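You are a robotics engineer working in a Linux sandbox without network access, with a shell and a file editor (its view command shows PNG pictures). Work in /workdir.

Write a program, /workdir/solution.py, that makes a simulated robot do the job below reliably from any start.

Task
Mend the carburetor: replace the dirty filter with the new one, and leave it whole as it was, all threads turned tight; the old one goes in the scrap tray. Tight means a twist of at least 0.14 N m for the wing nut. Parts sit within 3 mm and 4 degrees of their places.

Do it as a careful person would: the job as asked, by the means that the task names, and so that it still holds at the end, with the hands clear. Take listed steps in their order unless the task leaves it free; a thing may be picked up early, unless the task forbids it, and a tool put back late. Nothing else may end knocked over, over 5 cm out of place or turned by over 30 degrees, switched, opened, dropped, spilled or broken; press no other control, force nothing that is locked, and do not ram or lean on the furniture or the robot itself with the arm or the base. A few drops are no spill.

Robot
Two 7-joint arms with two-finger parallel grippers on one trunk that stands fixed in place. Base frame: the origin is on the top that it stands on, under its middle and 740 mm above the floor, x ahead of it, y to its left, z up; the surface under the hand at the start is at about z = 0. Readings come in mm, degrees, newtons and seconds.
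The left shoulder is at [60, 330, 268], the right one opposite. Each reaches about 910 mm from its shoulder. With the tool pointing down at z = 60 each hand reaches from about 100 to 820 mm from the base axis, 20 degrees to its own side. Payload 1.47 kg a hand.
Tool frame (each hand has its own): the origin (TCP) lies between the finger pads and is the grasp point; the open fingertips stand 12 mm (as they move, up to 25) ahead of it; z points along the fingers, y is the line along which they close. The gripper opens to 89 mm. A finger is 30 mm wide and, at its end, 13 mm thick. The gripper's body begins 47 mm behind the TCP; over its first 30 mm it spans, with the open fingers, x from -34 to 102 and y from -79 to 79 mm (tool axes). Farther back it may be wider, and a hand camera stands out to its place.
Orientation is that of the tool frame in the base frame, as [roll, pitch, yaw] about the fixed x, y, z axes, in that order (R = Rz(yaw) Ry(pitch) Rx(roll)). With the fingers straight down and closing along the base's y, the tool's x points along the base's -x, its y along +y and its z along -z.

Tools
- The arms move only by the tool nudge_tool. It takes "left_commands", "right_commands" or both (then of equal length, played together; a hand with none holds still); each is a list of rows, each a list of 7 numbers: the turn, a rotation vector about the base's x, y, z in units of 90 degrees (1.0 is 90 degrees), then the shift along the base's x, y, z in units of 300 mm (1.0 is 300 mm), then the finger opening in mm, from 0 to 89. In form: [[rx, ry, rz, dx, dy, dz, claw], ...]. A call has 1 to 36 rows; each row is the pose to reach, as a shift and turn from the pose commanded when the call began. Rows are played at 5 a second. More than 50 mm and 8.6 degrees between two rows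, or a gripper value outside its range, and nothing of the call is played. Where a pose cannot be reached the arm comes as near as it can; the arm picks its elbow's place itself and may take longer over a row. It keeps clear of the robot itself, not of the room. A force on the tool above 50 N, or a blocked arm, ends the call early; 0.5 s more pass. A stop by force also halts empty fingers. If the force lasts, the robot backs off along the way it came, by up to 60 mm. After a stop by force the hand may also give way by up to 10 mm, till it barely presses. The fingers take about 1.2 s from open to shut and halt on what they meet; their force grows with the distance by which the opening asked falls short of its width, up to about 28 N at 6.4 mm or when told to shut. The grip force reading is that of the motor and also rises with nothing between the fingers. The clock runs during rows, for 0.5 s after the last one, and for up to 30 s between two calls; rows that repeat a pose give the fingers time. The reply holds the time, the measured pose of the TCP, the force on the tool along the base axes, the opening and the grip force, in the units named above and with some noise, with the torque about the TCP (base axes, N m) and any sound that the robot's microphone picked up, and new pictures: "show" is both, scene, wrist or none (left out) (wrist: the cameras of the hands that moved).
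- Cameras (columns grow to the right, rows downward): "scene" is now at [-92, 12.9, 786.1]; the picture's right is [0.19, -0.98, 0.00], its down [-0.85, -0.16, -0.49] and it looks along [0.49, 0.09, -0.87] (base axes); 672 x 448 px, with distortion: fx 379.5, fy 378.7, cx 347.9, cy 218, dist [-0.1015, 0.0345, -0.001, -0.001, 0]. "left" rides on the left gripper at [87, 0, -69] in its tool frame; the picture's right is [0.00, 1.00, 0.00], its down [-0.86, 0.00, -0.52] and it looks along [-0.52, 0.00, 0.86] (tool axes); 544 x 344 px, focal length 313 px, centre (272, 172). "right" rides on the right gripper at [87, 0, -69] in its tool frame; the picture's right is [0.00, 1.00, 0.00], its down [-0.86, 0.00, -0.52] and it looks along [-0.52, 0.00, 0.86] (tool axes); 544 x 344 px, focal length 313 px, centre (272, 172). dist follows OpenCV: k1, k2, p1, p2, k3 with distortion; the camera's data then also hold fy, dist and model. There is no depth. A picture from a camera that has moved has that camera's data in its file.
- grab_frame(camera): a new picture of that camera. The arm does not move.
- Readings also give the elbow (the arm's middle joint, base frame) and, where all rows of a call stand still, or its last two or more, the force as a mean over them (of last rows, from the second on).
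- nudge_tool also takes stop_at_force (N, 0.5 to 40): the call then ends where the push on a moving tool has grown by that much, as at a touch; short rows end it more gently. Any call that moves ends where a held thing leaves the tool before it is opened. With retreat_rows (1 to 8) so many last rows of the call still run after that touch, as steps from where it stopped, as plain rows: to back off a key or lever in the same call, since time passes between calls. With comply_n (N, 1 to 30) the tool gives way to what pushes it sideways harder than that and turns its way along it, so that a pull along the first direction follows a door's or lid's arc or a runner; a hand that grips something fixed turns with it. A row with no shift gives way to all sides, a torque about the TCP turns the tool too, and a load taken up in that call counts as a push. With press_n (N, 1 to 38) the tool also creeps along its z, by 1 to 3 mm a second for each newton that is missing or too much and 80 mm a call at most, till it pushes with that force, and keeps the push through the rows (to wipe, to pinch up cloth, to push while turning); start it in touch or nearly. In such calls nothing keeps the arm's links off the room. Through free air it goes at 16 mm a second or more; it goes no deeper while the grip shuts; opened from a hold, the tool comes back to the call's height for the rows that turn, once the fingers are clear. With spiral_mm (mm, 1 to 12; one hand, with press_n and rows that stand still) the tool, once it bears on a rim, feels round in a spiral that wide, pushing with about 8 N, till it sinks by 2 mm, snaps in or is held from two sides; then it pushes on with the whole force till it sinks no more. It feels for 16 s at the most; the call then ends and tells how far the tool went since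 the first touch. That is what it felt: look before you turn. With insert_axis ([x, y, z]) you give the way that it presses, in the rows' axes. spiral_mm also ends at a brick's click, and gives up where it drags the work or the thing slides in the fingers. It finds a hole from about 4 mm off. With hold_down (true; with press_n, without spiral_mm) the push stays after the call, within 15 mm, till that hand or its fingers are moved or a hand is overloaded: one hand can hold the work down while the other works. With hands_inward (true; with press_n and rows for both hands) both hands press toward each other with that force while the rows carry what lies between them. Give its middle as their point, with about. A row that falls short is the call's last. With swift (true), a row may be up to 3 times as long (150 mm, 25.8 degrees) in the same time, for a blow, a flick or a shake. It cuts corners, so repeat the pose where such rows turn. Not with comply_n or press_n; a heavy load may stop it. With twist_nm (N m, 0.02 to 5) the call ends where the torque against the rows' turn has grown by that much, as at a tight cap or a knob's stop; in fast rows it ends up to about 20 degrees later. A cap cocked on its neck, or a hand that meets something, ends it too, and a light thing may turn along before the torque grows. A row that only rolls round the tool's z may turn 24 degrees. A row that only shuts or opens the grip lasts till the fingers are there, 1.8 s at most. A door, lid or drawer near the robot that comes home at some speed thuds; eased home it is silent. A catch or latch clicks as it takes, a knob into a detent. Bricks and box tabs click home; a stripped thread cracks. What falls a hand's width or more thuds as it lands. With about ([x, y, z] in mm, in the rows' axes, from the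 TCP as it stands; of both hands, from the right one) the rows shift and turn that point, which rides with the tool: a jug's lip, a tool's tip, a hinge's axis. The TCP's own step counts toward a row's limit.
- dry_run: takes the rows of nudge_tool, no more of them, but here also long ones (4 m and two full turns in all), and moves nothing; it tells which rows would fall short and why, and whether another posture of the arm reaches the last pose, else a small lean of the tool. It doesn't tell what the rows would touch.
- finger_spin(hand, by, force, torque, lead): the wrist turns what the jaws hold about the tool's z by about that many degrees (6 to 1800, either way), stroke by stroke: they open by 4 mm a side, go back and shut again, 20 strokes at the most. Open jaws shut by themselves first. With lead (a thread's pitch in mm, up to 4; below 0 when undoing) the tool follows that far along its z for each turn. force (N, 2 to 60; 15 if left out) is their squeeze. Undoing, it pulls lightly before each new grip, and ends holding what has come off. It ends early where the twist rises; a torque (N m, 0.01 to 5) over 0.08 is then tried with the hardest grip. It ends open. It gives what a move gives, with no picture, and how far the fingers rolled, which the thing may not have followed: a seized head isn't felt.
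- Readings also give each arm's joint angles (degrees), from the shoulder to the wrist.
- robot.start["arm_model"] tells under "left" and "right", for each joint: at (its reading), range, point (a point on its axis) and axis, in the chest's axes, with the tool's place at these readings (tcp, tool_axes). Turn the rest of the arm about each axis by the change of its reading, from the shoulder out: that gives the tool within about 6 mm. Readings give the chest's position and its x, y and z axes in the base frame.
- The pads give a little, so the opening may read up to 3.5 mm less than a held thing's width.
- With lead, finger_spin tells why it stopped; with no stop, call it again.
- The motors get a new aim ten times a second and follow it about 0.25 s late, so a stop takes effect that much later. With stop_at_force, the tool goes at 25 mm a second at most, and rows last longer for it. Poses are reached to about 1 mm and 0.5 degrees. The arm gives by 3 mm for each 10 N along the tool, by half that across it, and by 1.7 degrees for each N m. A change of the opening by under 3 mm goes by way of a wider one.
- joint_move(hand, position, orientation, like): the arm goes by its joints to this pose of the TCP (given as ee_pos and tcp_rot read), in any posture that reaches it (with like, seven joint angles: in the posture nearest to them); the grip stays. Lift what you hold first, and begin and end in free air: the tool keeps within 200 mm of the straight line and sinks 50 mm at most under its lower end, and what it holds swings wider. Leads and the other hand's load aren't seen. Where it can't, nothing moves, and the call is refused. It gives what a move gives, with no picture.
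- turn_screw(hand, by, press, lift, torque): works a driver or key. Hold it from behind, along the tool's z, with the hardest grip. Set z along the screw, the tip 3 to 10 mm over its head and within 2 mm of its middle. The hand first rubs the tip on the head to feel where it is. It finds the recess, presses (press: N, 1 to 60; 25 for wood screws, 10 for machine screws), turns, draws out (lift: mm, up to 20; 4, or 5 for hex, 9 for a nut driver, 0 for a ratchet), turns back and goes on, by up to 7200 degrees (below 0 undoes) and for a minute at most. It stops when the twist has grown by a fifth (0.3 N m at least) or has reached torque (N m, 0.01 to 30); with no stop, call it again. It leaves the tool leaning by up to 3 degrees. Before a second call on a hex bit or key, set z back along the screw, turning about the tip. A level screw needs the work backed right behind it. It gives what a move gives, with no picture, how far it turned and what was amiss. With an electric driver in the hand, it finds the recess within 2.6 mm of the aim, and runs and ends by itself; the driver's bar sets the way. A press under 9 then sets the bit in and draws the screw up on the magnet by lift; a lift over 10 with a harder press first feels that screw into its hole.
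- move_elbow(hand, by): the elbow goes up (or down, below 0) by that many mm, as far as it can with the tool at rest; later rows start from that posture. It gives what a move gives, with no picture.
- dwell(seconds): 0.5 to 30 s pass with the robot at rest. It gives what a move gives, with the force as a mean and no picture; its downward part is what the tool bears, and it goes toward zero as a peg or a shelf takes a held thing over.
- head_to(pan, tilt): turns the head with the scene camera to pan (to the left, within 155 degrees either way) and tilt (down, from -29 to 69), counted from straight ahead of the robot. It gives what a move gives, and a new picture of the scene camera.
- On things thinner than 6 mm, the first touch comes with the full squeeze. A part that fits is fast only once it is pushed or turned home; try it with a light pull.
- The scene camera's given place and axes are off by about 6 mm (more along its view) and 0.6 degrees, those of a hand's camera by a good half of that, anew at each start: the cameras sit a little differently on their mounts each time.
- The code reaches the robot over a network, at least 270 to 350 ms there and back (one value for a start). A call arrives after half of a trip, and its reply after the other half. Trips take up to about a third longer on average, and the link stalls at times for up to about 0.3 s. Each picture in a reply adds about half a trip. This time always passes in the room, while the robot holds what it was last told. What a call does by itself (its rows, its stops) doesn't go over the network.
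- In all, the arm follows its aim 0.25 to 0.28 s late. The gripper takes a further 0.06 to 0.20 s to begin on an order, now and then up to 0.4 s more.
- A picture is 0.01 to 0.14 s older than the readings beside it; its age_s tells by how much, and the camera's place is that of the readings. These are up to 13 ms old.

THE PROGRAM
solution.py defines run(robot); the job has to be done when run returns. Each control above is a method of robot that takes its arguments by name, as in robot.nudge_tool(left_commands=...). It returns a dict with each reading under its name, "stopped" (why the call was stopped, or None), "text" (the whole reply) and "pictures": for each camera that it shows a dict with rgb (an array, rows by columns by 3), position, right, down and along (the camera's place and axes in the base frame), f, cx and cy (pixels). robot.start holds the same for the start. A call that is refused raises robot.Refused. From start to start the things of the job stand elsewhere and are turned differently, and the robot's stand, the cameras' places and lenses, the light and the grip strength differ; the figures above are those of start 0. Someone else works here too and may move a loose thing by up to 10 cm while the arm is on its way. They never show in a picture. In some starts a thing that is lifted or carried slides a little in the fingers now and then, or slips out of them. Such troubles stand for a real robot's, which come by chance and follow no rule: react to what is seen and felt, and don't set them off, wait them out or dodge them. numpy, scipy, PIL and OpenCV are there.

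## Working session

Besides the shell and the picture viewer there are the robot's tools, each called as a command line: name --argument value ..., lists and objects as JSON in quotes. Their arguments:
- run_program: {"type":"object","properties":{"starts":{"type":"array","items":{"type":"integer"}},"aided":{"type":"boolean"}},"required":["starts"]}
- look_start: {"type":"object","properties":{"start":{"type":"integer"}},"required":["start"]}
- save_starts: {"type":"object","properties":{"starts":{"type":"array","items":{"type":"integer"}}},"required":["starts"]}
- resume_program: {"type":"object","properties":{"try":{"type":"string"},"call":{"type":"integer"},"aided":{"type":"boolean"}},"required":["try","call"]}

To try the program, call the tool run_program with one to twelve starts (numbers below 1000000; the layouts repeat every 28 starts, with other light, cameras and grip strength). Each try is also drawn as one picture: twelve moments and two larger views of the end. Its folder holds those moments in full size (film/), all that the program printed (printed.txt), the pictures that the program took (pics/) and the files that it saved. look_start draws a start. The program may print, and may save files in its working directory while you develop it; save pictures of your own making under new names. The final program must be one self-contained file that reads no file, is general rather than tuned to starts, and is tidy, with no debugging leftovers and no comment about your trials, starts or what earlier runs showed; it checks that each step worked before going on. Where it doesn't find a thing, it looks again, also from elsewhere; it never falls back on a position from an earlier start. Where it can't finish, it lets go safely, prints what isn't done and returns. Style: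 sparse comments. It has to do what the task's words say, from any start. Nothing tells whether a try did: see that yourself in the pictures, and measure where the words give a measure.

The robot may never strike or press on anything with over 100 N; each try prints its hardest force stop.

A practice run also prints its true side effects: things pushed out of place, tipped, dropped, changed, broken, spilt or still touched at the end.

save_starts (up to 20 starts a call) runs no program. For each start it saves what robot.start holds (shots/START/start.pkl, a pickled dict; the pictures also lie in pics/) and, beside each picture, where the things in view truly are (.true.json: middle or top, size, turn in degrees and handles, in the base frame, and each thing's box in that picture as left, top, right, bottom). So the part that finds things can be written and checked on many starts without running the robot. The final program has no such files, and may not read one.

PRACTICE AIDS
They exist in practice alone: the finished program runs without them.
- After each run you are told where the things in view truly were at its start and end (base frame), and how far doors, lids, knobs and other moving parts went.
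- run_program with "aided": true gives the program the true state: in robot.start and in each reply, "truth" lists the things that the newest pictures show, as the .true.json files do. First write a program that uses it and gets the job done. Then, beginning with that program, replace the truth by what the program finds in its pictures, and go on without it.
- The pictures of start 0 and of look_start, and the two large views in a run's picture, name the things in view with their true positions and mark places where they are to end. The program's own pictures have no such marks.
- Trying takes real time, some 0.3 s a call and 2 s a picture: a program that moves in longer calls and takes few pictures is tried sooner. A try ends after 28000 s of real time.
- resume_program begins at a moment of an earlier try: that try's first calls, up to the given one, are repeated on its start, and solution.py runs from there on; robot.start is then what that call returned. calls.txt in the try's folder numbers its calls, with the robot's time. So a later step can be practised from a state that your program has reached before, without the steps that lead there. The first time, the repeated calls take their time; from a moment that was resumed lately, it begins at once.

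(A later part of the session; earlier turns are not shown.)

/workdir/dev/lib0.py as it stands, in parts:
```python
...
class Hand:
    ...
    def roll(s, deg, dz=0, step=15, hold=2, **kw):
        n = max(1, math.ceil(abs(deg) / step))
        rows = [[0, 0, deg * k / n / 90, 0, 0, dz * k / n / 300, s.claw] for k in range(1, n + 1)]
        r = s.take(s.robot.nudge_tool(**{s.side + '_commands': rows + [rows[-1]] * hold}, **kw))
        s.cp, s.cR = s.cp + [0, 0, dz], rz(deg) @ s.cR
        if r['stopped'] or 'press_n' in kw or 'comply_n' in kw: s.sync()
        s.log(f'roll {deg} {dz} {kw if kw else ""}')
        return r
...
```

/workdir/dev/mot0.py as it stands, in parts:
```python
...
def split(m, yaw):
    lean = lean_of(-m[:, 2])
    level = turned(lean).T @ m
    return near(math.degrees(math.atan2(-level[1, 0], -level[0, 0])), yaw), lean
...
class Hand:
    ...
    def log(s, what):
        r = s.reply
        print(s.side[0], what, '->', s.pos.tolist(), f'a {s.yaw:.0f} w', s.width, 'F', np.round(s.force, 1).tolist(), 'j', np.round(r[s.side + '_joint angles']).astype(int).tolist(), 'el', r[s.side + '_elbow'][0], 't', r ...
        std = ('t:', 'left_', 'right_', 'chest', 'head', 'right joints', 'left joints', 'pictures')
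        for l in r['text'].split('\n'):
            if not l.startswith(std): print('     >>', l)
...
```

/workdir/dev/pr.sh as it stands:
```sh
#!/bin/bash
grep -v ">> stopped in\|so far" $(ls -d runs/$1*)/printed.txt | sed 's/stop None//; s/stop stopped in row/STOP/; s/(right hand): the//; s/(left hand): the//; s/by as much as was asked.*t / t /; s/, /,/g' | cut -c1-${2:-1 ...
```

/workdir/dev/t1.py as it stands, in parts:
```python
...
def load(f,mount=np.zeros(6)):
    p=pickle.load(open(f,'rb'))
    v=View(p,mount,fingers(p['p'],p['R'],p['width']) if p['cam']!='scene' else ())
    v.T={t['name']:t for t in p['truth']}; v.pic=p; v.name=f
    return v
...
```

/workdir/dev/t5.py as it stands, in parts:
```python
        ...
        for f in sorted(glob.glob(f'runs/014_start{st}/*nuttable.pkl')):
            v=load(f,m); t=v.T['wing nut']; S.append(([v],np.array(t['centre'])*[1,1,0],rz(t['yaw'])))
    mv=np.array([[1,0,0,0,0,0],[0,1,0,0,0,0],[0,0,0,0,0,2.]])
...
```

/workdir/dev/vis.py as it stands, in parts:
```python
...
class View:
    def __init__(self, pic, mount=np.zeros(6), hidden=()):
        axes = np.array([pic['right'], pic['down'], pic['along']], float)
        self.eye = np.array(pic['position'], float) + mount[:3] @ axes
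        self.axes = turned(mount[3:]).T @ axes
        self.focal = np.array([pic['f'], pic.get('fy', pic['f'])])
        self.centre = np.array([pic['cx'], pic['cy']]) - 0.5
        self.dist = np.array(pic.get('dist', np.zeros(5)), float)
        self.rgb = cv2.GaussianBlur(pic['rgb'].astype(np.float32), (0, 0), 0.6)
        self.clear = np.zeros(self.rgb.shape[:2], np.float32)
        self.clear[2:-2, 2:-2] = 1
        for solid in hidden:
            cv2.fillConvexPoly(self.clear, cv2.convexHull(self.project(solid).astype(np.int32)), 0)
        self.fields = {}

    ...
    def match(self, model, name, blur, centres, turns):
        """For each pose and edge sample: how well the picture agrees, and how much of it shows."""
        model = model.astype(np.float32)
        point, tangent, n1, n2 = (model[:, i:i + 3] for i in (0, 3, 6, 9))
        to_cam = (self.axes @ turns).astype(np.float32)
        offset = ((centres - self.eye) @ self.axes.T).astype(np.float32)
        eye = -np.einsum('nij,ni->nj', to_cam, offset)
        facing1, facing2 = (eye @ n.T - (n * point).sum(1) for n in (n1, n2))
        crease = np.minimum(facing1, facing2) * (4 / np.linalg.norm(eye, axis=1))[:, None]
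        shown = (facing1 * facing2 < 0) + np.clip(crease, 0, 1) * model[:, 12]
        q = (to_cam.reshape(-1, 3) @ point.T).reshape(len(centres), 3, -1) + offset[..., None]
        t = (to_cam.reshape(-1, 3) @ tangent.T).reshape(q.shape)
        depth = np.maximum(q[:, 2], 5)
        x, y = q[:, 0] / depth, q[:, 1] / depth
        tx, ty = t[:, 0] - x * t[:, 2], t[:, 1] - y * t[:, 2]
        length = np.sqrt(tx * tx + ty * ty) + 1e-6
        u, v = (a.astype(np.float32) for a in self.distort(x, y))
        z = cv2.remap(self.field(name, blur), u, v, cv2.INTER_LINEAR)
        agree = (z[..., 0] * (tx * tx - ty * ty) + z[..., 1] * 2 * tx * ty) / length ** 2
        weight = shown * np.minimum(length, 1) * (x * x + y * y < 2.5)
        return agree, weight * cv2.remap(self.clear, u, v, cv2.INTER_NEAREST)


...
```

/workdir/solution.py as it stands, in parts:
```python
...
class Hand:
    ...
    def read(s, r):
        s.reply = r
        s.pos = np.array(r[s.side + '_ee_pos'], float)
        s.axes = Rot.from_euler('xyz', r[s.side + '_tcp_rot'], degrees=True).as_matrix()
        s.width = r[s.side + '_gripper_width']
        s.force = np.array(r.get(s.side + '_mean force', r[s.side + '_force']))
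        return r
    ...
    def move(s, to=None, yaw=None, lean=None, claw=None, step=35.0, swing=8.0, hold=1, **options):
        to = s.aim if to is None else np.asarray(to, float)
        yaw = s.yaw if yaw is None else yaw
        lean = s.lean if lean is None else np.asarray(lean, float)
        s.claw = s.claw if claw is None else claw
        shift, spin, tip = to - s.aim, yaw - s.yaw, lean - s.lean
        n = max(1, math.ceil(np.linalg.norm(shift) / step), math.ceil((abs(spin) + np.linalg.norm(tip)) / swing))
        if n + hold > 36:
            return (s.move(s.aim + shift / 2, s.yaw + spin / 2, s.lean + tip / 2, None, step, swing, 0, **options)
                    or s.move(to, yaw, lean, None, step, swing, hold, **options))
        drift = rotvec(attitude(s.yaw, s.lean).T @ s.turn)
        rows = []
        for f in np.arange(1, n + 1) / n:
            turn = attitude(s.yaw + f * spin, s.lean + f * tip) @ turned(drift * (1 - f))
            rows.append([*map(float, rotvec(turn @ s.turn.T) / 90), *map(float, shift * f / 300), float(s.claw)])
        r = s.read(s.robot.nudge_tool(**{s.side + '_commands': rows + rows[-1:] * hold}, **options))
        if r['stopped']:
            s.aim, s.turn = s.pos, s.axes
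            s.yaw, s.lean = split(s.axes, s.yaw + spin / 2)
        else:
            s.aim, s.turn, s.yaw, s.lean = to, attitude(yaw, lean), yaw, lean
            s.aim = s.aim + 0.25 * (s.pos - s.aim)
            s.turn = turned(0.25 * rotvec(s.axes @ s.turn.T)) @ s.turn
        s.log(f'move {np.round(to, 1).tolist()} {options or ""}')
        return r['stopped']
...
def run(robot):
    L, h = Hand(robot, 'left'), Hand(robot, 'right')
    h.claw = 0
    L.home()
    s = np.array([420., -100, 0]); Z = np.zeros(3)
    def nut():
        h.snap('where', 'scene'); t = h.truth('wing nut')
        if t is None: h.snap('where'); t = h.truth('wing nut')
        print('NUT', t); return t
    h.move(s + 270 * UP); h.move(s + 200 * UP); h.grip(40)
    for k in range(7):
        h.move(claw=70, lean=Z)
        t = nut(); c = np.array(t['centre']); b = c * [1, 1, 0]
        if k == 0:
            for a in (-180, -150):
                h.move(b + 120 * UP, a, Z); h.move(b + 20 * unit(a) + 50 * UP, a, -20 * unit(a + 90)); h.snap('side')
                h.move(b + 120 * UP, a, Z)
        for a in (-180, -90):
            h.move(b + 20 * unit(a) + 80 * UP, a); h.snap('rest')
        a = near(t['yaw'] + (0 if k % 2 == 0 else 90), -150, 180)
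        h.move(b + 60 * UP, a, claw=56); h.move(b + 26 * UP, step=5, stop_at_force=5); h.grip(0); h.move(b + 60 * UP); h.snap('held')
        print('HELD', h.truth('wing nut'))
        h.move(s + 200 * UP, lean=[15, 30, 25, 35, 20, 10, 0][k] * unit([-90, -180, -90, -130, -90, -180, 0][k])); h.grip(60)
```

View /workdir/dev/v.png

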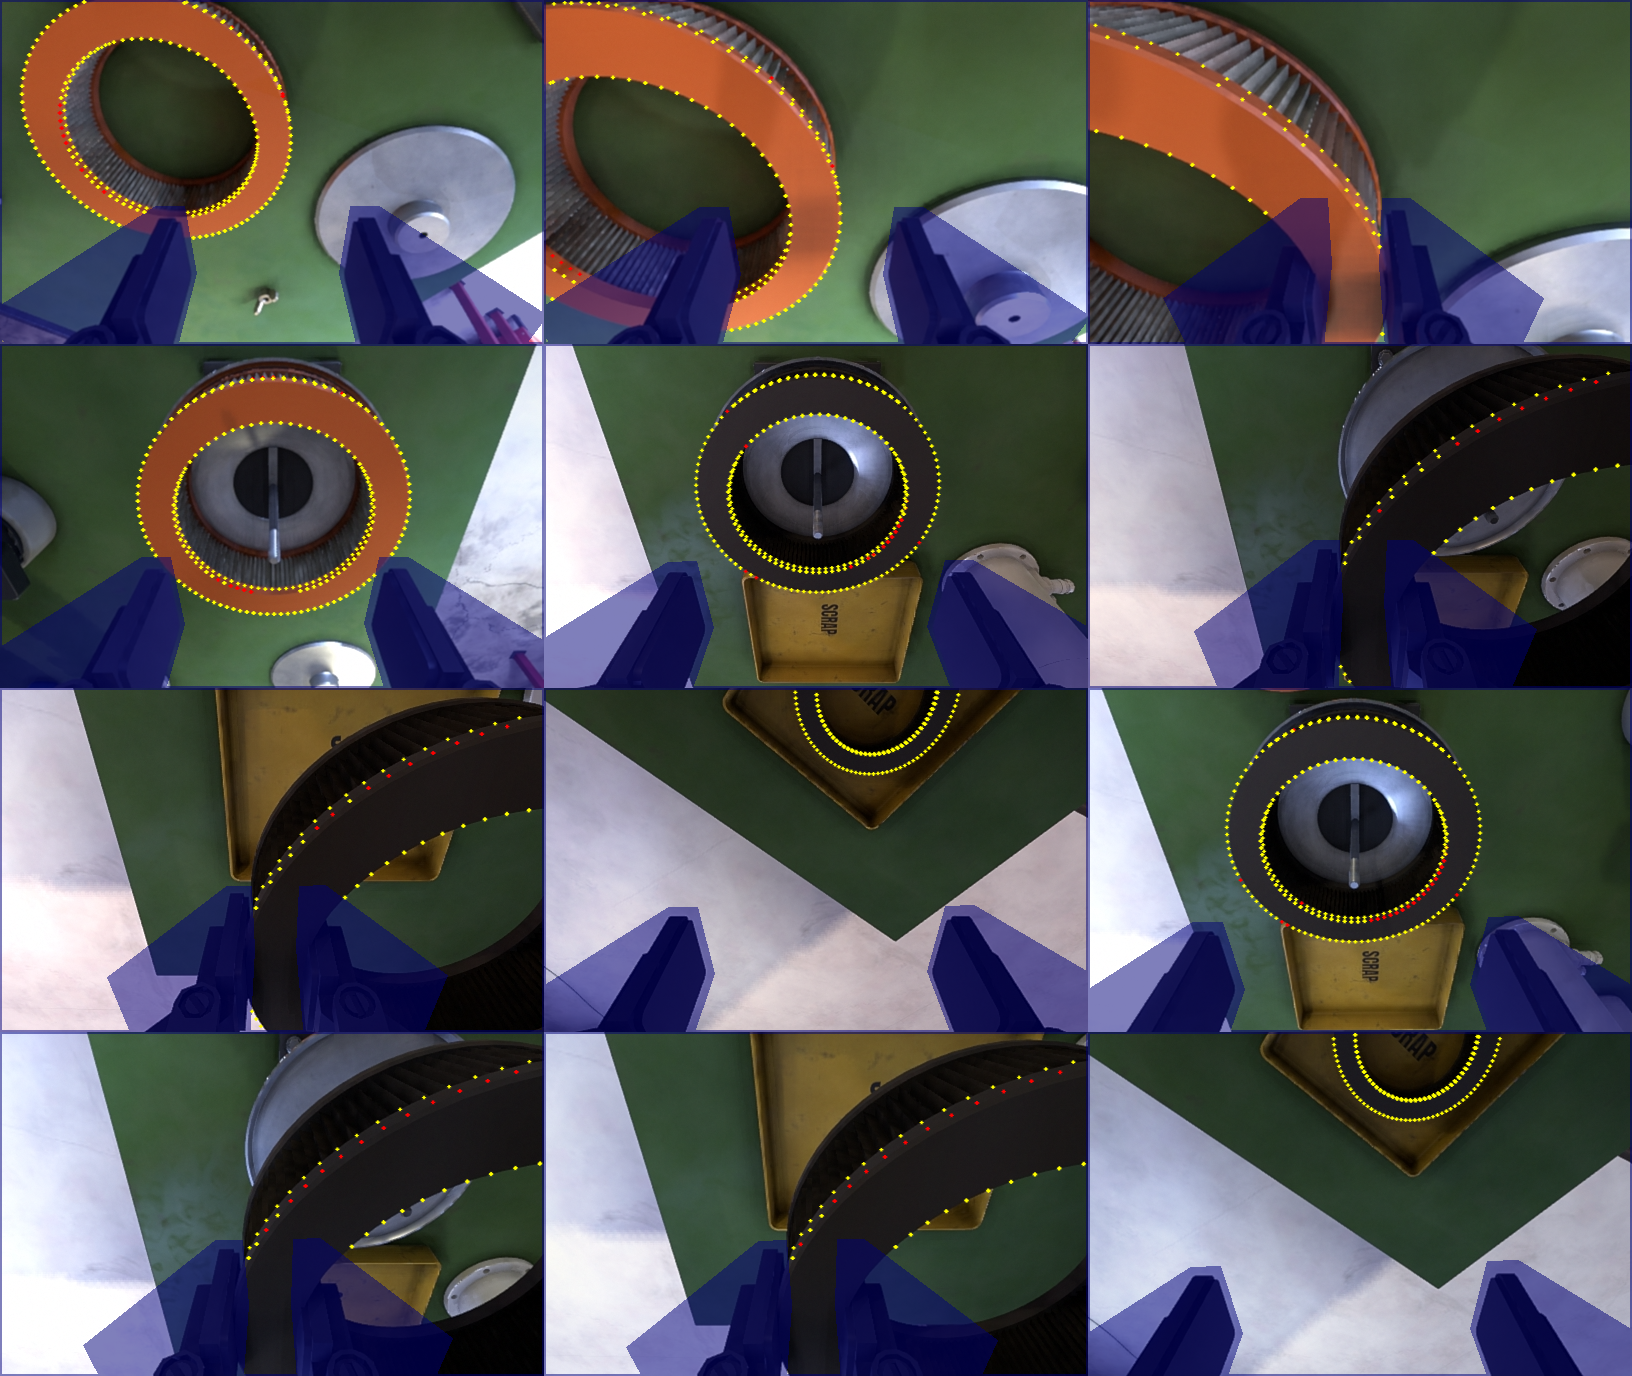

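```bash
cd /workdir && cat > dev/core.py <<'E'
"""Change the carburetor's air filter. Millimetres and degrees, base frame."""
import math

import cv2
import numpy as np
from scipy.optimize import least_squares
from scipy.spatial.transform import Rotation

UP = np.array([0.0, 0.0, 1.0])
FLAT = np.array([1.0, 1.0, 0.0])
NONE = np.zeros(3)
LEVEL = np.eye(3)
DOWN = np.diag([-1.0, 1.0, -1.0])
RNG = np.random.default_rng(0)

# Heights of the carburetor's seats and of the tray's floor above the bench.
PAN, LID_SEAT, NUT_SEAT, STUD_TOP, TRAY_FLOOR = 98.0, 143.0, 174.0, 183.0, 4.0
PITCH = 1.25
TRAVEL = 260.0


class Slipped(Exception):
    """This attempt went wrong; the part has to be looked for again."""


class Stuck(Exception):
    """The job cannot go on."""


# ---------------------------------------------------------------- geometry

def norm(v):
    return np.linalg.norm(v, axis=-1)


def unit(angle):
    a = np.radians(angle)
    return np.stack([np.cos(a), np.sin(a), 0 * a], -1)


def heading(v):
    return math.degrees(math.atan2(v[1], v[0]))


def near(angle, to, period=360):
    return to + (angle - to + period / 2) % period - period / 2


def ramp(x, zero, one):
    return np.clip((x - zero) / (one - zero), 0, 1)


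def turned(vector):
    return Rotation.from_rotvec(vector, degrees=True).as_matrix()


def rotvec(turn):
    return Rotation.from_matrix(turn).as_rotvec(degrees=True)


def rz(angle):
    return turned(np.multiply.outer(angle, UP))


def lean_of(axis):
    """The turn vector that tips the vertical onto this axis."""
    side = np.cross(UP, axis)
    return side / (norm(side) + 1e-12) * math.degrees(math.acos(np.clip(axis[2], -1, 1)))


def attitude(yaw, lean):
    return turned(lean) @ rz(yaw) @ DOWN


def yaw_and_lean(axes, about):
    lean = lean_of(-axes[:, 2])
    return near(heading(turned(-lean) @ -axes[:, 0]), about), lean


def grid(centre, reach, step, first=LEVEL[0], second=LEVEL[1]):
    a, b = np.meshgrid(*[np.arange(-reach, reach + step / 2, step)] * 2)
    return centre + np.outer(a, first) + np.outer(b, second)


def circle(radius, z, count=24):
    return radius * unit(np.arange(count) * 360 / count) + z * UP


def freedom(shifts=(), turns=()):
    return np.array([np.r_[s, NONE] for s in shifts] + [np.r_[NONE, t] for t in turns])


# ---------------------------------------------------------------- parts
# An edge sample is a point, a tangent, the normals of the two faces, and 1 if it also shows as a crease.

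def normals_of(outline):
    side = np.roll(outline, -1, 0) - outline
    return np.c_[side[:, 1], -side[:, 0]] / norm(side)[:, None]


def lathe(profile, corners, step, crease=1):
    normals = normals_of(np.array(profile, float))
    rows = []
    for i in corners:
        r, z = profile[i]
        for out in circle(1, 0, round(2 * math.pi * r / step)):
            faces = [n[0] * out + n[1] * UP for n in (normals[i - 1], normals[i])]
            rows.append(np.r_[r * out + z * UP, np.cross(UP, out), faces[0], faces[1], crease])
    return np.array(rows)


def prism(outline, low, high, step, sides, corners, crease=1, axes=LEVEL):
    outline = np.array(outline, float)
    normals = np.c_[normals_of(outline), np.zeros(len(outline))]
    lines = [(np.r_[outline[i], low], np.r_[outline[i], high], normals[i - 1], normals[i]) for i in corners]
    lines += [(np.r_[outline[i], z], np.r_[outline[(i + 1) % len(outline)], z], normals[i], end)
              for i in sides for z, end in ((low, -UP), (high, UP))]
    rows = []
    for a, b, n1, n2 in lines:
        count = max(1, round(norm(b - a) / step))
        for f in (np.arange(count) + 0.5) / count:
            rows.append(np.r_[(np.array([a + f * (b - a), (b - a) / norm(b - a), n1, n2]) @ axes).ravel(), crease])
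    return np.array(rows)


class Part:
    """A thing's looks and how to hold it. Its origin is the middle of its underside."""

    def __init__(self, name, edges, tone, face, colour, radius, height, grips=(), width=0, opening=0):
        self.name, self.edges, self.tone = name, np.vstack(edges).astype(np.float32), tone
        self.face, self.colour = np.array(face, np.float32), colour
        self.radius, self.height = radius, height
        self.grips, self.width, self.opening = grips, width, opening
        self.pos, self.turn = None, LEVEL

    @property
    def tilt(self):
        return norm(lean_of(self.turn[:, 2]))


def make_lid():
    profile = [(0, 0), (86, 0), (86, 5), (83.1, 7.3), (24, 15), (22.5, 28.6), (20.2, 31), (0, 31)]
    grips = [(40 * UP, rz(a) @ DOWN) for a in range(0, 360, 15)]
    return Part('lid', [lathe(profile, (1, 2, 3), 5), lathe(profile, (5, 6), 2.5)], 'any',
                np.vstack([circle(74, 8), circle(40, 13, 12)]), 'grey', 86, 31, grips, 43.5, 75)


def make_filter(name, tone, colour, profile, crease):
    grips = [(69.3 * unit(a) + 46 * UP, rz(a + side) @ DOWN) for a in range(0, 360, 15) for side in (-90, 90)]
    return Part(name, [lathe(profile, range(len(profile)), 4, crease)], tone,
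                circle(69.5, 49.6, 40), colour, 80, 50, grips, 21, 52)


def make_nut():
    wing = [(7.5, 3.5), (13.8, 5.9), (18.8, 12.8), (17.7, 18.8), (12, 19), (6.2, 10.7)]
    edges = [lathe([(3.2, 0), (7.3, 0), (7.3, 10), (3.2, 10)], (1, 2, 3), 1.2),
             prism(circle(7.3, 0, 20)[:, :2], 0, 10, 1.2, (), range(20), 0)]
    edges += [prism(wing, -1.6, 1.6, 1.2, range(5), range(1, 5), 1, np.array([[s, 0, 0], UP, LEVEL[1]]))
              for s in (-1, 1)]
    face = [(s * x, 0, z) for s in (-1, 1) for x, z in ((5, 9), (9, 9), (12, 12), (15, 12), (15, 16))]
    return Part('wing nut', edges, 'any', face, 'grey', 19, 19,
                [(27.5 * UP, rz(a) @ DOWN) for a in (0, 180)], 14.5, 44)


def make_tray():
    rim = prism(115 * np.array([(1, 1), (-1, 1), (-1, -1), (1, -1)]), 0, 35, 6, range(4), (), 0)
    return Part('scrap tray', [rim], 'yellow', grid(TRAY_FLOOR * UP, 90, 36), 'yellow', 163, 35)


# ---------------------------------------------------------------- seeing

class View:
    def __init__(self, picture, hidden=()):
        self.picture = picture
        self.focal = picture['f'], picture.get('fy', picture['f'])
        self.centre = picture['cx'] - 0.5, picture['cy'] - 0.5
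        self.dist = np.array(picture.get('dist', np.zeros(5)), float)
        self.rgb = cv2.GaussianBlur(picture['rgb'].astype(np.float32), (0, 0), 0.6)
        self.remount(np.zeros(6))
        self.clear = np.zeros(self.rgb.shape[:2], np.float32)
        self.clear[2:-2, 2:-2] = 1
        for solid in hidden:
            cv2.fillConvexPoly(self.clear, cv2.convexHull(np.stack(self.pixels(solid), -1).astype(np.int32)), 0)
        self.maps = {}

    def remount(self, error):
        axes = np.array([self.picture[k] for k in ('right', 'down', 'along')], float)
        self.eye = self.picture['position'] + error[:3] @ axes
        self.axes = turned(-error[3:]) @ axes

    def lens(self, x, y):
        if self.dist.any():
            k1, k2, p1, p2, k3 = map(float, self.dist)
            r2 = np.minimum(x * x + y * y, 3)
            gain = 1 + r2 * (k1 + r2 * (k2 + r2 * k3))
            x, y = (x * gain + 2 * p1 * x * y + p2 * (r2 + 2 * x * x),
                    y * gain + 2 * p2 * x * y + p1 * (r2 + 2 * y * y))
        return tuple((a * f + c).astype(np.float32) for a, f, c in zip((x, y), self.focal, self.centre))

    def pixels(self, points):
        q = (points - self.eye) @ self.axes.T
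        depth = np.maximum(q[..., 2], 5)
        return self.lens(q[..., 0] / depth, q[..., 1] / depth)

    def sample(self, image, points):
        return cv2.remap(image, *(np.atleast_2d(a) for a in self.pixels(points)), cv2.INTER_LINEAR)

    def tone(self, name):
        if name not in self.maps:
            r, g, b = cv2.split(self.rgb)
            red, blue = np.log((r + 6) / (g + 6)), np.log((b + 6) / (g + 6))
            self.maps.update(
                any=np.log(self.rgb + 25) / 1.7,
                red=(r - g) / 100,
                orange=ramp(red, 0.2, 0.5) * ramp(red - blue, 0.3, 0.6),
                yellow=ramp(red - blue, 0.25, 0.6) * ramp(red, -0.2, 0.05) * ramp(red, 0.55, 0.35),
                grey=ramp(red + blue, -0.5, -0.1) * ramp(red - blue, 0.7, 0.4),
                green=ramp(red + blue, -0.15, -0.35) * ramp(red, 0, -0.15))
        return self.maps[name]

    def field(self, name, blur):
        """Edge strength and doubled edge direction, as two channels."""
        if (name, 0) not in self.maps:
            gx, gy = (np.atleast_3d(cv2.Scharr(self.tone(name), -1, *d, scale=1 / 32)) for d in ((1, 0), (0, 1)))
            field = np.stack([(gy * gy - gx * gx).sum(2), -2 * (gx * gy).sum(2)], -1)
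            size = np.sqrt(norm(field)) + 1e-6
            self.maps[name, 0] = field * (self.clear / (size * (size + 0.06)))[..., None]
        if (name, blur) not in self.maps:
            self.maps[name, blur] = cv2.GaussianBlur(self.maps[name, 0], (0, 0), blur)
        return self.maps[name, blur]

    def match(self, part, blur, centres, turns, skip=1):
        """For each pose: how well each edge and face sample agrees with the picture, and how much each counts."""
        point, tangent, n1, n2, crease = np.split(part.edges[::skip], (3, 6, 9, 12), 1)
        to_camera = (self.axes @ turns).astype(np.float32)
        offset = ((centres - self.eye) @ self.axes.T).astype(np.float32)
        eye = -np.einsum('nij,ni->nj', to_camera, offset)
        facing1, facing2 = (eye @ n.T - (n * point).sum(1) for n in (n1, n2))
        open_on = np.clip(np.minimum(facing1, facing2) * (4 / norm(eye))[:, None], 0, 1)
        shown = (facing1 * facing2 < 0) + open_on * crease.T

        def spin(vectors):
            return (to_camera.reshape(-1, 3) @ vectors.T).reshape(len(centres), 3, -1)

        def flatten(points):
            q = spin(points) + offset[..., None]
            depth = np.maximum(q[:, 2], 5)
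            return q[:, 0] / depth, q[:, 1] / depth

        x, y = flatten(point)
        t = spin(tangent)
        tx, ty = t[:, 0] - x * t[:, 2], t[:, 1] - y * t[:, 2]
        length2 = tx * tx + ty * ty + 1e-6
        at, on_face = self.lens(x, y), self.lens(*flatten(part.face))
        field = cv2.remap(self.field(part.tone, blur), *at, cv2.INTER_LINEAR)
        return ((field[..., 0] * (tx * tx - ty * ty) + field[..., 1] * 2 * tx * ty) / length2,
                shown * np.sqrt(np.minimum(length2, 1)) * cv2.remap(self.clear, *at, cv2.INTER_NEAREST),
                cv2.remap(self.tone(part.colour), *on_face, cv2.INTER_LINEAR),
                cv2.remap(self.clear, *on_face, cv2.INTER_NEAREST))


def score(views, part, blur, centres, turns, skip=1):
    total = np.zeros(len(centres))
    for view in views:
        for i in range(0, len(centres), 500):
            edge, weight, colour, clear = view.match(part, blur, centres[i:i + 500], turns[i:i + 500], skip)
            total[i:i + 500] += (edge * weight).mean(1) * max(1, blur / 2) + 0.08 * ((colour - 0.4) * clear).mean(1)
    return total / len(views)


def climb(views, part, centre, turn, free, blurs):
    """Cross-entropy search. Each row of free is a shift and a turn of one standard deviation."""
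    mean, root, pivot = np.zeros(len(free)), np.eye(len(free)), turn[:, 2] * part.height / 2

    def poses(x):
        step = np.atleast_2d(x) @ free
        spin = turned(step[:, 3:])
        return centre + pivot + step[:, :3] - spin @ pivot, spin @ turn

    for blur in np.repeat(blurs, 2 * len(free)):
        x = mean + RNG.standard_normal((20 * len(free), len(free))) @ root.T
        best = x[np.argsort(-score(views, part, blur, *poses(x)))[:len(x) // 5]]
        spread = 0.6 * (best - mean).T @ (best - mean) / len(best) + 0.4 * root @ root.T
        mean, root = best.mean(0), np.linalg.cholesky(spread + 1e-8 * np.eye(len(free)))
    return tuple(a[0] for a in poses(mean))


class Fit:
    def __init__(self, views, part, pos, turn):
        self.pos, self.turn = pos, turn
        self.score = score(views, part, 0.7, pos[None], turn[None])[0]
        edge, weight, colour, clear = (np.hstack(a) for a in zip(*(
            view.match(part, 0.7, pos[None], turn[None]) for view in views)))
        self.edges = ((edge > 0.2) * weight).sum() / (weight.sum() + 1e-6)
        self.colour = (colour * clear).sum() / (clear.sum() + 1e-6)
        self.seen = clear.mean()

    def good(self, edges=0.6, seen=0.5):
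        return self.edges > edges and self.colour > 0.45 and self.seen > seen


def locate(views, part, centres, turns, free, tries=1):
    """The best fit that can be reached from the most promising of the given poses."""
    centres = np.atleast_2d(centres)
    turns = np.broadcast_to(turns, (len(centres), 3, 3))
    reach = np.abs(free[:, :3]).max() * views[0].focal[0] / norm(centres.mean(0) - views[0].eye)
    blurs = [b for b in (8, 4, 2) if b < reach] + [1.2, 0.7]
    promise = score(views, part, blurs[0], centres, turns, 3)
    fits = []
    for _ in range(min(tries, len(centres))):
        i = promise.argmax()
        fits.append(Fit(views, part, *climb(views, part, centres[i], turns[i], free, blurs)))
        alike = (turns * turns[i]).sum((1, 2)) > 2.7
        promise[alike & (norm(centres - centres[i]) < part.radius / 3)] = -np.inf
    return max(fits, key=lambda fit: fit.score)
E
cat > dev/t8.py <<'E'
import sys,pickle,glob,time,json; sys.path.insert(0,'dev')
from core import *
np.set_printoptions(precision=1,suppress=True,linewidth=170)
def mk():
    return {'air cleaner top':make_lid(),'wing nut':make_nut(),'air scrap':make_tray(),
 'new filter':make_filter('new','red','orange',[(59.3,43.8),(79.5,43.8),(79.5,49.6),(59.3,49.6)],0),
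 'dirty filter':make_filter('dirty','any','grey',[(59.3,0),(80,0),(80,49.4),(59.3,49.4)],1)}
P=mk()
def fq(f): return f'e{f.edges:.2f} c{f.colour:.2f} s{f.seen:.2f} sc{f.score:.2f}'
if __name__=='__main__':
  for i in range(40):
    s=pickle.load(open(f'shots/{i}/start.pkl','rb')); v=View(s['pictures']['scene'])
    T={t['name']:t for t in json.load(open(f'shots/{i}/pics/000_scene.true.json'))['things']}
    out=f'{i} '; t=time.time()
    for k,z in(('air cleaner top',143),('new filter',0),('air scrap',0)):
        C=grid(np.array([300,0,z]),600,10); C=C[np.abs(C[:,0]-330)<260]; R=LEVEL; fr=freedom(8*LEVEL[:2])
        if k=='air scrap': R=rz(RNG.uniform(0,90,len(C))); fr=freedom(10*LEVEL[:2],[8*UP])
        f=locate([v],P[k],C,R,fr,3)
        tr=np.array(T[k].get('centre',T[k].get('top'))) if k in T else NONE
        out+=f'| {(f.pos-tr)[:2]} {fq(f)} '
    print(out,round(time.time()-t,1))
E
python dev/t8.py
```

```text
0 | [-4.5 -7.2] e0.92 c1.00 s1.00 sc0.44 | [ -3.8 -10.1] e1.00 c1.00 s1.00 sc0.38 | [-6.  -6.5] e0.84 c0.92 s1.00 sc0.34  1.0
1 | [3.2 2.4] e0.89 c1.00 s1.00 sc0.44 | [3.7 2.3] e1.00 c1.00 s1.00 sc0.39 | [4.  2.8] e0.95 c0.98 s1.00 sc0.39  0.8
2 | [-10.    0.3] e0.93 c1.00 s1.00 sc0.48 | [-8.3  5.5] e1.00 c1.00 s1.00 sc0.39 | [-8.7 -1.8] e0.58 c0.31 s1.00 sc0.19  0.8
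3 | [-3.   1.2] e0.92 c1.00 s1.00 sc0.48 | [-0.2  3.5] e1.00 c1.00 s1.00 sc0.41 | [-3.  -0.5] e0.91 c0.98 s1.00 sc0.36  0.5
4 | [8.5 7.9] e0.93 c1.00 s1.00 sc0.45 | [8.9 7.5] e1.00 c1.00 s1.00 sc0.36 | [7.  8.5] e0.92 c0.97 s1.00 sc0.36  0.7
5 | [19.4 -0.7] e0.92 c1.00 s1.00 sc0.41 | [19.3 -1.4] e1.00 c1.00 s1.00 sc0.37 | [23.6  3.8] e0.93 c0.98 s1.00 sc0.34  0.7
6 | [-3.1 -2.6] e0.90 c1.00 s1.00 sc0.46 | [-7.  -2.9] e1.00 c1.00 s1.00 sc0.39 | [-2.6  0.4] e0.76 c0.72 s1.00 sc0.30  0.8
7 | [6.3 7.5] e0.92 c1.00 s1.00 sc0.45 | [6.8 8.7] e1.00 c1.00 s1.00 sc0.38 | [7.  9.2] e0.78 c0.78 s1.00 sc0.30  0.6
8 | [ 2.9 -2.1] e0.91 c1.00 s1.00 sc0.45 | [ 1.  -4.7] e1.00 c1.00 s1.00 sc0.40 | [ 2.3 -2.8] e0.82 c0.92 s1.00 sc0.33  0.5
9 | [ 3.8 -4.7] e0.90 c1.00 s1.00 sc0.45 | [-0.1 -3.6] e1.00 c1.00 s1.00 sc0.40 | [ 6.2 -3.2] e0.52 c0.28 s1.00 sc0.18  0.6
10 | [-11.5  -1.6] e0.90 c1.00 s1.00 sc0.44 | [-13.4  -3.7] e1.00 c1.00 s1.00 sc0.40 | [-11.8   1.8] e0.94 c0.95 s1.00 sc0.37  0.5
11 | [-0.9 -0.5] e0.92 c1.00 s1.00 sc0.41 | [-0.1 -3.5] e1.00 c1.00 s1.00 sc0.40 | [-3.   3.1] e0.86 c0.90 s1.00 sc0.30  0.6
12 | [-1.4 -2.1] e0.93 c1.00 s1.00 sc0.47 | [-0.5 -1.3] e1.00 c1.00 s1.00 sc0.37 | [ 0.5 -4.3] e0.91 c0.94 s1.00 sc0.33  0.5
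13 | [ 1.5 -5.7] e0.90 c1.00 s1.00 sc0.44 | [ 1.1 -7.6] e1.00 c1.00 s1.00 sc0.39 | [ 3.9 -3.2] e0.91 c0.76 s1.00 sc0.34  0.5
14 | [ 1.6 -1.2] e0.89 c1.00 s1.00 sc0.43 | [ 3.7 -5.5] e1.00 c1.00 s1.00 sc0.38 | [-2.2 -0.8] e0.93 c0.97 s1.00 sc0.37  0.5
15 | [ 1.6 -3.8] e0.86 c1.00 s1.00 sc0.41 | [ 0.8 -7.1] e1.00 c1.00 s1.00 sc0.40 | [ 2.3 -0.2] e0.94 c0.96 s1.00 sc0.37  0.5
16 | [ -2.1 -10. ] e0.95 c1.00 s1.00 sc0.46 | [ -0.8 -12.8] e1.00 c1.00 s1.00 sc0.37 | [ -4.3 -12.9] e0.91 c0.94 s1.00 sc0.36  0.6
17 | [ 0.7 -2.9] e0.94 c1.00 s1.00 sc0.46 | [ 2.5 -4.7] e1.00 c1.00 s1.00 sc0.37 | [-0.5 -5.8] e0.91 c1.00 s1.00 sc0.37  0.7
18 | [ 6.1 -1.7] e0.93 c1.00 s1.00 sc0.43 | [ 4.8 -4. ] e1.00 c1.00 s1.00 sc0.40 | [6.1 0.1] e0.84 c0.95 s1.00 sc0.31  0.6
19 | [12.1  1.4] e0.88 c1.00 s1.00 sc0.40 | [13.6 -2.7] e1.00 c1.00 s1.00 sc0.37 | [10.2  4.7] e0.94 c0.97 s1.00 sc0.38  0.6
20 | [-0.2 -3.7] e0.94 c1.00 s1.00 sc0.46 | [-0.4 -4.1] e1.00 c1.00 s1.00 sc0.39 | [-0.  -3.3] e0.93 c0.99 s1.00 sc0.37  0.5
21 | [5.7 5. ] e0.89 c1.00 s1.00 sc0.41 | [4.4 2.4] e1.00 c1.00 s1.00 sc0.39 | [7.9 8.5] e0.96 c0.96 s1.00 sc0.38  0.5
22 | [-8.4  1.4] e0.94 c1.00 s1.00 sc0.48 | [-4.8  0.8] e1.00 c1.00 s1.00 sc0.38 | [-12.1  -0.7] e0.76 c0.78 s1.00 sc0.29  0.5
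23 | [ 8.6 -6. ] e0.89 c1.00 s1.00 sc0.44 | [12.6 -9. ] e1.00 c1.00 s1.00 sc0.41 | [ 5.4 -7. ] e0.92 c1.00 s1.00 sc0.34  0.5
24 | [-2.3  0. ] e0.94 c1.00 s1.00 sc0.46 | [-2.6 -0.4] e1.00 c1.00 s1.00 sc0.38 | [-2.6  1.3] e0.94 c0.99 s1.00 sc0.36  0.6
25 | [3.  0.1] e0.88 c1.00 s1.00 sc0.44 | [3.  1.8] e1.00 c1.00 s1.00 sc0.35 | [ 2.2 -0.2] e0.89 c0.99 s1.00 sc0.36  0.7
26 | [ -1.9 -10. ] e0.92 c1.00 s1.00 sc0.46 | [ -3.6 -12.2] e1.00 c1.00 s1.00 sc0.37 | [ -1.6 -11.9] e0.92 c0.99 s1.00 sc0.38  0.6
27 | [ 4.9 -3.9] e0.88 c1.00 s1.00 sc0.42 | [ 6.3 -7.3] e1.00 c1.00 s1.00 sc0.39 | [ 5.8 -3.3] e0.85 c0.94 s1.00 sc0.32  0.6
28 | [13.   3.1] e0.90 c1.00 s1.00 sc0.45 | [15.3  2. ] e1.00 c1.00 s1.00 sc0.39 | [13.   2.2] e0.82 c0.92 s1.00 sc0.33  0.6
29 | [ 0.6 -2.1] e0.93 c1.00 s1.00 sc0.46 | [-0.5 -3.4] e1.00 c1.00 s1.00 sc0.40 | [-0.9 -0.6] e0.91 c0.97 s1.00 sc0.37  0.5
30 | [-5.4 -8.5] e0.89 c1.00 s1.00 sc0.42 | [ -6.9 -12.6] e1.00 c1.00 s1.00 sc0.39 | [-6.4 -6.8] e0.61 c0.43 s1.00 sc0.20  0.6
31 | [-0.3  8.2] e0.94 c1.00 s1.00 sc0.45 | [2.5 6.8] e1.00 c1.00 s1.00 sc0.40 | [-2.4  8.2] e0.93 c0.87 s1.00 sc0.36  0.6
32 | [11.2  6. ] e0.95 c1.00 s1.00 sc0.45 | [11.9  5.3] e1.00 c1.00 s1.00 sc0.37 | [9.1 9.2] e0.94 c0.99 s1.00 sc0.35  0.5
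33 | [-0.5 -0.6] e0.92 c1.00 s1.00 sc0.44 | [-0.6 -1.5] e1.00 c1.00 s1.00 sc0.40 | [-4.3  1.4] e0.93 c0.99 s1.00 sc0.32  0.7
34 | [-13.2   5.3] e0.94 c1.00 s1.00 sc0.48 | [-11.8   6.5] e1.00 c1.00 s1.00 sc0.39 | [261.8 416.4] e0.62 c0.26 s1.00 sc0.20  0.5
35 | [-1.5  8.2] e0.92 c1.00 s1.00 sc0.47 | [0.4 9.7] e1.00 c1.00 s1.00 sc0.40 | [-3.5  7.7] e0.77 c0.77 s1.00 sc0.29  0.7
36 | [ 5.5 -5.2] e0.85 c1.00 s1.00 sc0.39 | [ 4.3 -9.3] e1.00 c1.00 s1.00 sc0.39 | [3.  0.4] e0.83 c0.80 s1.00 sc0.31  0.7
37 | [ 0.6 -8.2] e0.90 c1.00 s1.00 sc0.45 | [ 1.  -9.7] e1.00 c1.00 s1.00 sc0.38 | [279.5 400.9] e0.60 c0.41 s1.00 sc0.21  0.7
38 | [-16.6  -1.9] e0.87 c1.00 s1.00 sc0.47 | [-16.  -1.] e1.00 c1.00 s1.00 sc0.39 | [-19.4  -1.9] e0.89 c0.86 s1.00 sc0.32  0.6
39 | [7.  0.3] e0.89 c1.00 s1.00 sc0.41 | [ 6.8 -2. ] e1.00 c1.00 s1.00 sc0.38 | [7.  4.4] e0.83 c0.84 s1.00 sc0.33  0.7
```

```bash
cd /workdir && python - <<'E'
s=open('dev/core.py').read()
s=s.replace('''    def __init__(self, name, edges, tone, face, colour, radius, height, grips=(), width=0, opening=0):
        self.name, self.edges, self.tone = name, np.vstack(edges).astype(np.float32), tone
        self.face, self.colour = np.array(face, np.float32), colour
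        self.radius, self.height = radius, height
        self.grips, self.width, self.opening = grips, width, opening
''','''    def __init__(self, name, edges, tone, face, colour, rings, grips=(), opening=0):
        self.name, self.edges, self.tone = name, np.vstack(edges).astype(np.float32), tone
        self.face, self.colour = np.array(face, np.float32), colour
        self.rings = rings      # its bulk, as inner radius, outer radius and top
        self.radius, self.height = np.max(rings, 0)[1:]
        self.grips, self.opening = grips, opening       # TCP, tool axes and the width held
''')
s=s.replace("grips = [(40 * UP, rz(a) @ DOWN) for a in range(0, 360, 15)]","grips = [(40 * UP, rz(a) @ DOWN, 43.5) for a in range(0, 360, 15)]")
s=s.replace("'grey', 86, 31, grips, 43.5, 75)","'grey',\n                [(SOLID, 86, 9), (SOLID, 55, 13), (SOLID, 23, 31)], grips, 75)")
s=s.replace("rz(a + side) @ DOWN) for a in range(0, 360, 15) for side in (-90, 90)]","rz(a + side) @ DOWN, 21) for a in range(0, 360, 15) for side in (-90, 90)]")
s=s.replace("colour, 80, 50, grips, 21, 52)","colour, [(59, 80, 50)], grips, 52)")
s=s.replace("""'grey', 19, 19,
                [(27.5 * UP, rz(a) @ DOWN) for a in (0, 180)], 14.5, 44)""","""'grey', [(SOLID, 19, 19)],
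                [(NUT_GRIP * UP, rz(a) @ DOWN, 14.5) for a in (0, 180)], 48)""")
s=s.replace("'yellow', 163, 35)","'yellow',\n                [(111, 116, 35), (SOLID, 116, TRAY_FLOOR)])")
s=s.replace("PITCH = 1.25\n","PITCH = 1.25\nNUT_GRIP = 27.5\nSOLID = -1000\n")
s=s.replace("def __init__(self, picture, hidden=()):","def __init__(self, picture, mount=np.zeros(6), hidden=()):").replace("self.remount(np.zeros(6))","self.remount(mount)")
s=s.replace('''"""The best fit that can be reached from the most promising of the given poses."""''','''"""Fits reached from the most promising of the given poses, best first."""''')
s=s.replace("return max(fits, key=lambda fit: fit.score)","return sorted(fits, key=lambda fit: -fit.score)")
open('dev/core.py','w').write(s)
E
cat >> dev/core.py <<'E'


# ---------------------------------------------------------------- moving

def fingertip(width):
    return math.sqrt(55 ** 2 - (width / 2 - 8.9) ** 2) - 30


def gripper_points(width):
    """Points on the gripper's underside, in the tool frame."""
    tip, y = fingertip(width), width / 2
    finger = [(y, tip), (y + 13, tip), (y + 20, tip - 25), (y + 28, -25), (max(y + 35, 55), -40)]
    return np.vstack([[(x, s * y, z) for x in (-15, 0, 15) for s in (-1, 1) for y, z in finger],
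                      [(x, y, z) for x in (50, 80, 110) for y in (-24, 0, 24) for z in (-45, -90)],
                      circle(42, -47, 12), circle(52, -110, 12), circle(55, -200, 12)])


class Hand:
    def __init__(self, robot, side):
        self.robot, self.side = robot, side
        self.sign = 1 if side == 'right' else -1
        self.shoulder = np.array([60.0, -330.0 * self.sign, 268.0])
        self.mount = np.zeros(6)
        self.held = None
        self.read(robot.start)
        self.claw, self.parked = self.width, False
        self.adopt(self.mid_yaw(self.pos))

    def read(self, reply):
        self.pos = np.array(reply[self.side + '_ee_pos'], float)
        self.axes = Rotation.from_euler('xyz', reply[self.side + '_tcp_rot'], degrees=True).as_matrix()
        self.width = reply[self.side + '_gripper_width']
        if self.held:
            self.held.pos, self.held.turn = self.pos + self.axes @ self.offset, self.axes @ self.twist
        return reply['stopped']

    def adopt(self, about):
        """Take the measured pose for the commanded one."""
        self.aim = self.pos
        self.yaw, self.lean = yaw_and_lean(self.axes, about)

    def hold(self, part):
        self.held, self.offset, self.twist = part, (part.pos - self.pos) @ self.axes, self.axes.T @ part.turn

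    def mid_yaw(self, pos):
        """The yaw that puts the last joint in the middle of its range."""
        return heading(pos - self.shoulder) - 180 * self.sign

    def elbow(self, pos, axes):
        """How far the elbow stands behind the shoulder; infinite out of reach."""
        out = pos - 150 * axes[:, 2] - self.shoulder
        r, z = norm(out[:2]) - 76, out[2] + 97
        span = math.hypot(r, z)
        if r < 110 or span > 625:
            return math.inf
        angle = math.atan2(z, r) + math.acos((298 ** 2 + span ** 2 - 351 ** 2) / (2 * 298 * span))
        return -298 * math.cos(angle) * out[0] / norm(out[:2])

    def send(self, rows, **options):
        self.parked = False
        rows = [[float(x) for x in (*turn / 90, *shift / 300, self.claw)] for turn, shift in rows]
        return self.read(self.robot.nudge_tool(**{self.side + '_commands': rows}, **options))

    def grip(self, claw):
        self.claw = claw
        if claw:
            self.held = None
        self.send([(NONE, NONE)] * 2)

    def move(self, to=None, yaw=None, lean=None, step=35.0, swing=8.0, pivot=NONE, arc=False, **options):
        """Bring the tool's point pivot to a place, straight or round the shoulder. Tells why it stopped, if it did."""
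        yaw0, lean0 = self.yaw, self.lean
        start = self.aim + attitude(yaw0, lean0) @ pivot
        to = start if to is None else to
        spin, tip = 0 if yaw is None else yaw - yaw0, NONE if lean is None else lean - lean0
        a, b = (start - self.shoulder) * FLAT, (to - self.shoulder) * FLAT
        sweep = near(heading(b) - heading(a), 0)

        def pose(f):
            point = start + f * (to - start)
            if arc:
                out = (norm(a) + f * (norm(b) - norm(a))) * unit(heading(a) + f * sweep)
                point = self.shoulder * FLAT + out + point[2] * UP
            return point - attitude(yaw0 + f * spin, lean0 + f * tip) @ pivot, yaw0 + f * spin, lean0 + f * tip

        count = max(1, math.ceil(norm(to - start) / step), math.ceil((abs(spin) + norm(tip)) / swing))
        path = [pose(f) for f in np.arange(1, count + 1) / count]
        for chunk in (path[i:i + 35] for i in range(0, count, 35)):
            before, turn = self.aim, attitude(self.yaw, self.lean)
            rows = [(rotvec(attitude(y, t) @ turn.T), p - before) for p, y, t in chunk]
            stopped = self.send(rows + rows[-1:], **options)
            self.aim, yaw, lean = chunk[-1]
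            if stopped and 'as much as was asked' in stopped and 'stop_at_force' in options:
                way = (self.aim - before) / norm(self.aim - before)
                self.aim = before + way * ((self.pos - before) @ way)
            elif stopped or 'press_n' in options or norm(self.pos - self.aim) > 5:
                self.adopt((self.yaw + yaw) / 2)
                stopped = stopped or ('press_n' not in options and 'fell short')
            else:
                self.aim = self.aim + 0.2 * (self.pos - self.aim)
                self.yaw, self.lean = yaw, lean
            if stopped:
                if self.held and 'left the tool' in stopped:
                    raise Slipped(f'the {self.held.name} slipped out')
                return stopped
        return None

    def go(self, *args, **options):
        stopped = self.move(*args, **options)
        if stopped:
            raise Slipped(stopped)

    def touch(self, to, force, step=5.0, **options):
        return bool(self.move(to, step=step, stop_at_force=force, **options))

    def rise(self, height=TRAVEL):
        if self.aim[2] < height - 15:
            self.go(self.aim * FLAT + height * UP)

    def travel(self, to, axes):
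        """Up, across and down, unless it is only a small correction."""
        yaw, lean = yaw_and_lean(axes, self.mid_yaw(to))
        if norm((to - self.aim) * FLAT) > 25 or abs(yaw - self.yaw) + norm(lean - self.lean) > 20:
            self.rise()
            self.go(to * FLAT + max(TRAVEL, to[2]) * UP, yaw, lean, arc=True)
        if norm(to - self.aim) > 2 or abs(yaw - self.yaw) + norm(lean - self.lean) > 0.5:
            self.go(to, yaw, lean)

    def park(self):
        if self.parked:
            return
        self.rise(320)
        pos, yaw = self.shoulder * FLAT + 410 * unit(-35 * self.sign) + 380 * UP, -105.0 * self.sign
        angles = Rotation.from_matrix(attitude(yaw, NONE)).as_euler('xyz', degrees=True)
        self.read(self.robot.joint_move(hand=self.side, position=pos.tolist(), orientation=angles.tolist(),
                                        like=[-35, -10, 0, 105, 0, 90, -110]))
        self.adopt(yaw)
        if norm(self.pos - pos) < 5:
            self.aim, self.yaw, self.lean, self.parked = pos, yaw, NONE, True

    def look(self, hidden=()):
        tip, y = fingertip(self.width), self.width / 2
        outline = (-1, 1.5), (9, 1.5), (16, -18), (30, -40), (-1, -45)
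        fingers = [np.array([(x, s * (y + dy), tip + dz) for x in (-16, 16) for dy, dz in outline]) @ self.axes.T
                   + self.pos for s in (-1, 1)]
        picture = self.robot.grab_frame(camera=self.side)['pictures'][self.side]
        return View(picture, self.mount, [*fingers, *hidden])


# ---------------------------------------------------------------- the job

class Job:
    def __init__(self, robot):
        self.robot = robot
        self.right, self.left = Hand(robot, 'right'), Hand(robot, 'left')
        self.lid, self.nut, self.tray = make_lid(), make_nut(), make_tray()
        self.old = make_filter('dirty filter', 'any', 'grey', [(59.3, 0), (80, 0), (80, 49.4), (59.3, 49.4)], 1)
        self.new = make_filter('new filter', 'red', 'orange',
                               [(59.3, 43.8), (79.5, 43.8), (79.5, 49.6), (59.3, 49.6)], 0)
        self.stud = None

    # ---- room to move

    def bulk(self, points, ignore):
        """For everything on the bench: how far the points are beside it, and how far above it."""
        posts = [(NONE, 55, 900), (self.right.shoulder, 70, 330), (self.left.shoulder, 70, 330),
                 (self.stud, 87, PAN + 6), (self.stud, 5, STUD_TOP)]
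        for centre, radius, top in posts:
            yield norm((points - centre) * FLAT) - radius, points[:, 2] - top
        for part in (self.lid, self.nut, self.tray, self.old, self.new):
            if part is not ignore and part.pos is not None:
                local = (points - part.pos) @ part.turn
                r = np.abs(local[:, :2]).max(1) if part is self.tray else norm(local[:, :2])
                for inner, outer, top in part.rings:
                    yield np.maximum(inner - r, r - outer), local[:, 2] - top if part.tilt < 90 else -local[:, 2]

    def clearance(self, points, ignore):
        gaps = [np.maximum(beside, 4 * above) for beside, above in self.bulk(points, ignore)]
        return np.min(gaps + [4 * points[:, 2]], 0)

    def ground(self, points, ignore):
        tops = [np.where(beside < 0, -above, 0) for beside, above in self.bulk(points * FLAT, ignore)]
        return np.max(tops, 0).clip(0)

    def cost(self, hand, pos, axes, opening, ignore):
        yaw, lean = yaw_and_lean(axes, hand.mid_yaw(pos))
        gaps = self.clearance(pos + gripper_points(opening) @ axes.T, ignore)
        elbow = max(hand.elbow(pos, axes), hand.elbow(pos * FLAT + TRAVEL * UP, axes))
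        if gaps.min() < 3 or abs(yaw - hand.mid_yaw(pos)) > 160 - norm(lean) / 2 or norm(lean) > 60:
            return math.inf
        return 40 * (ramp(gaps, 30, 0) ** 2).sum() + 0.1 * max(0, elbow - 110) ** 2 + 0.2 * abs(yaw - hand.yaw)

    def free_spot(self, part):
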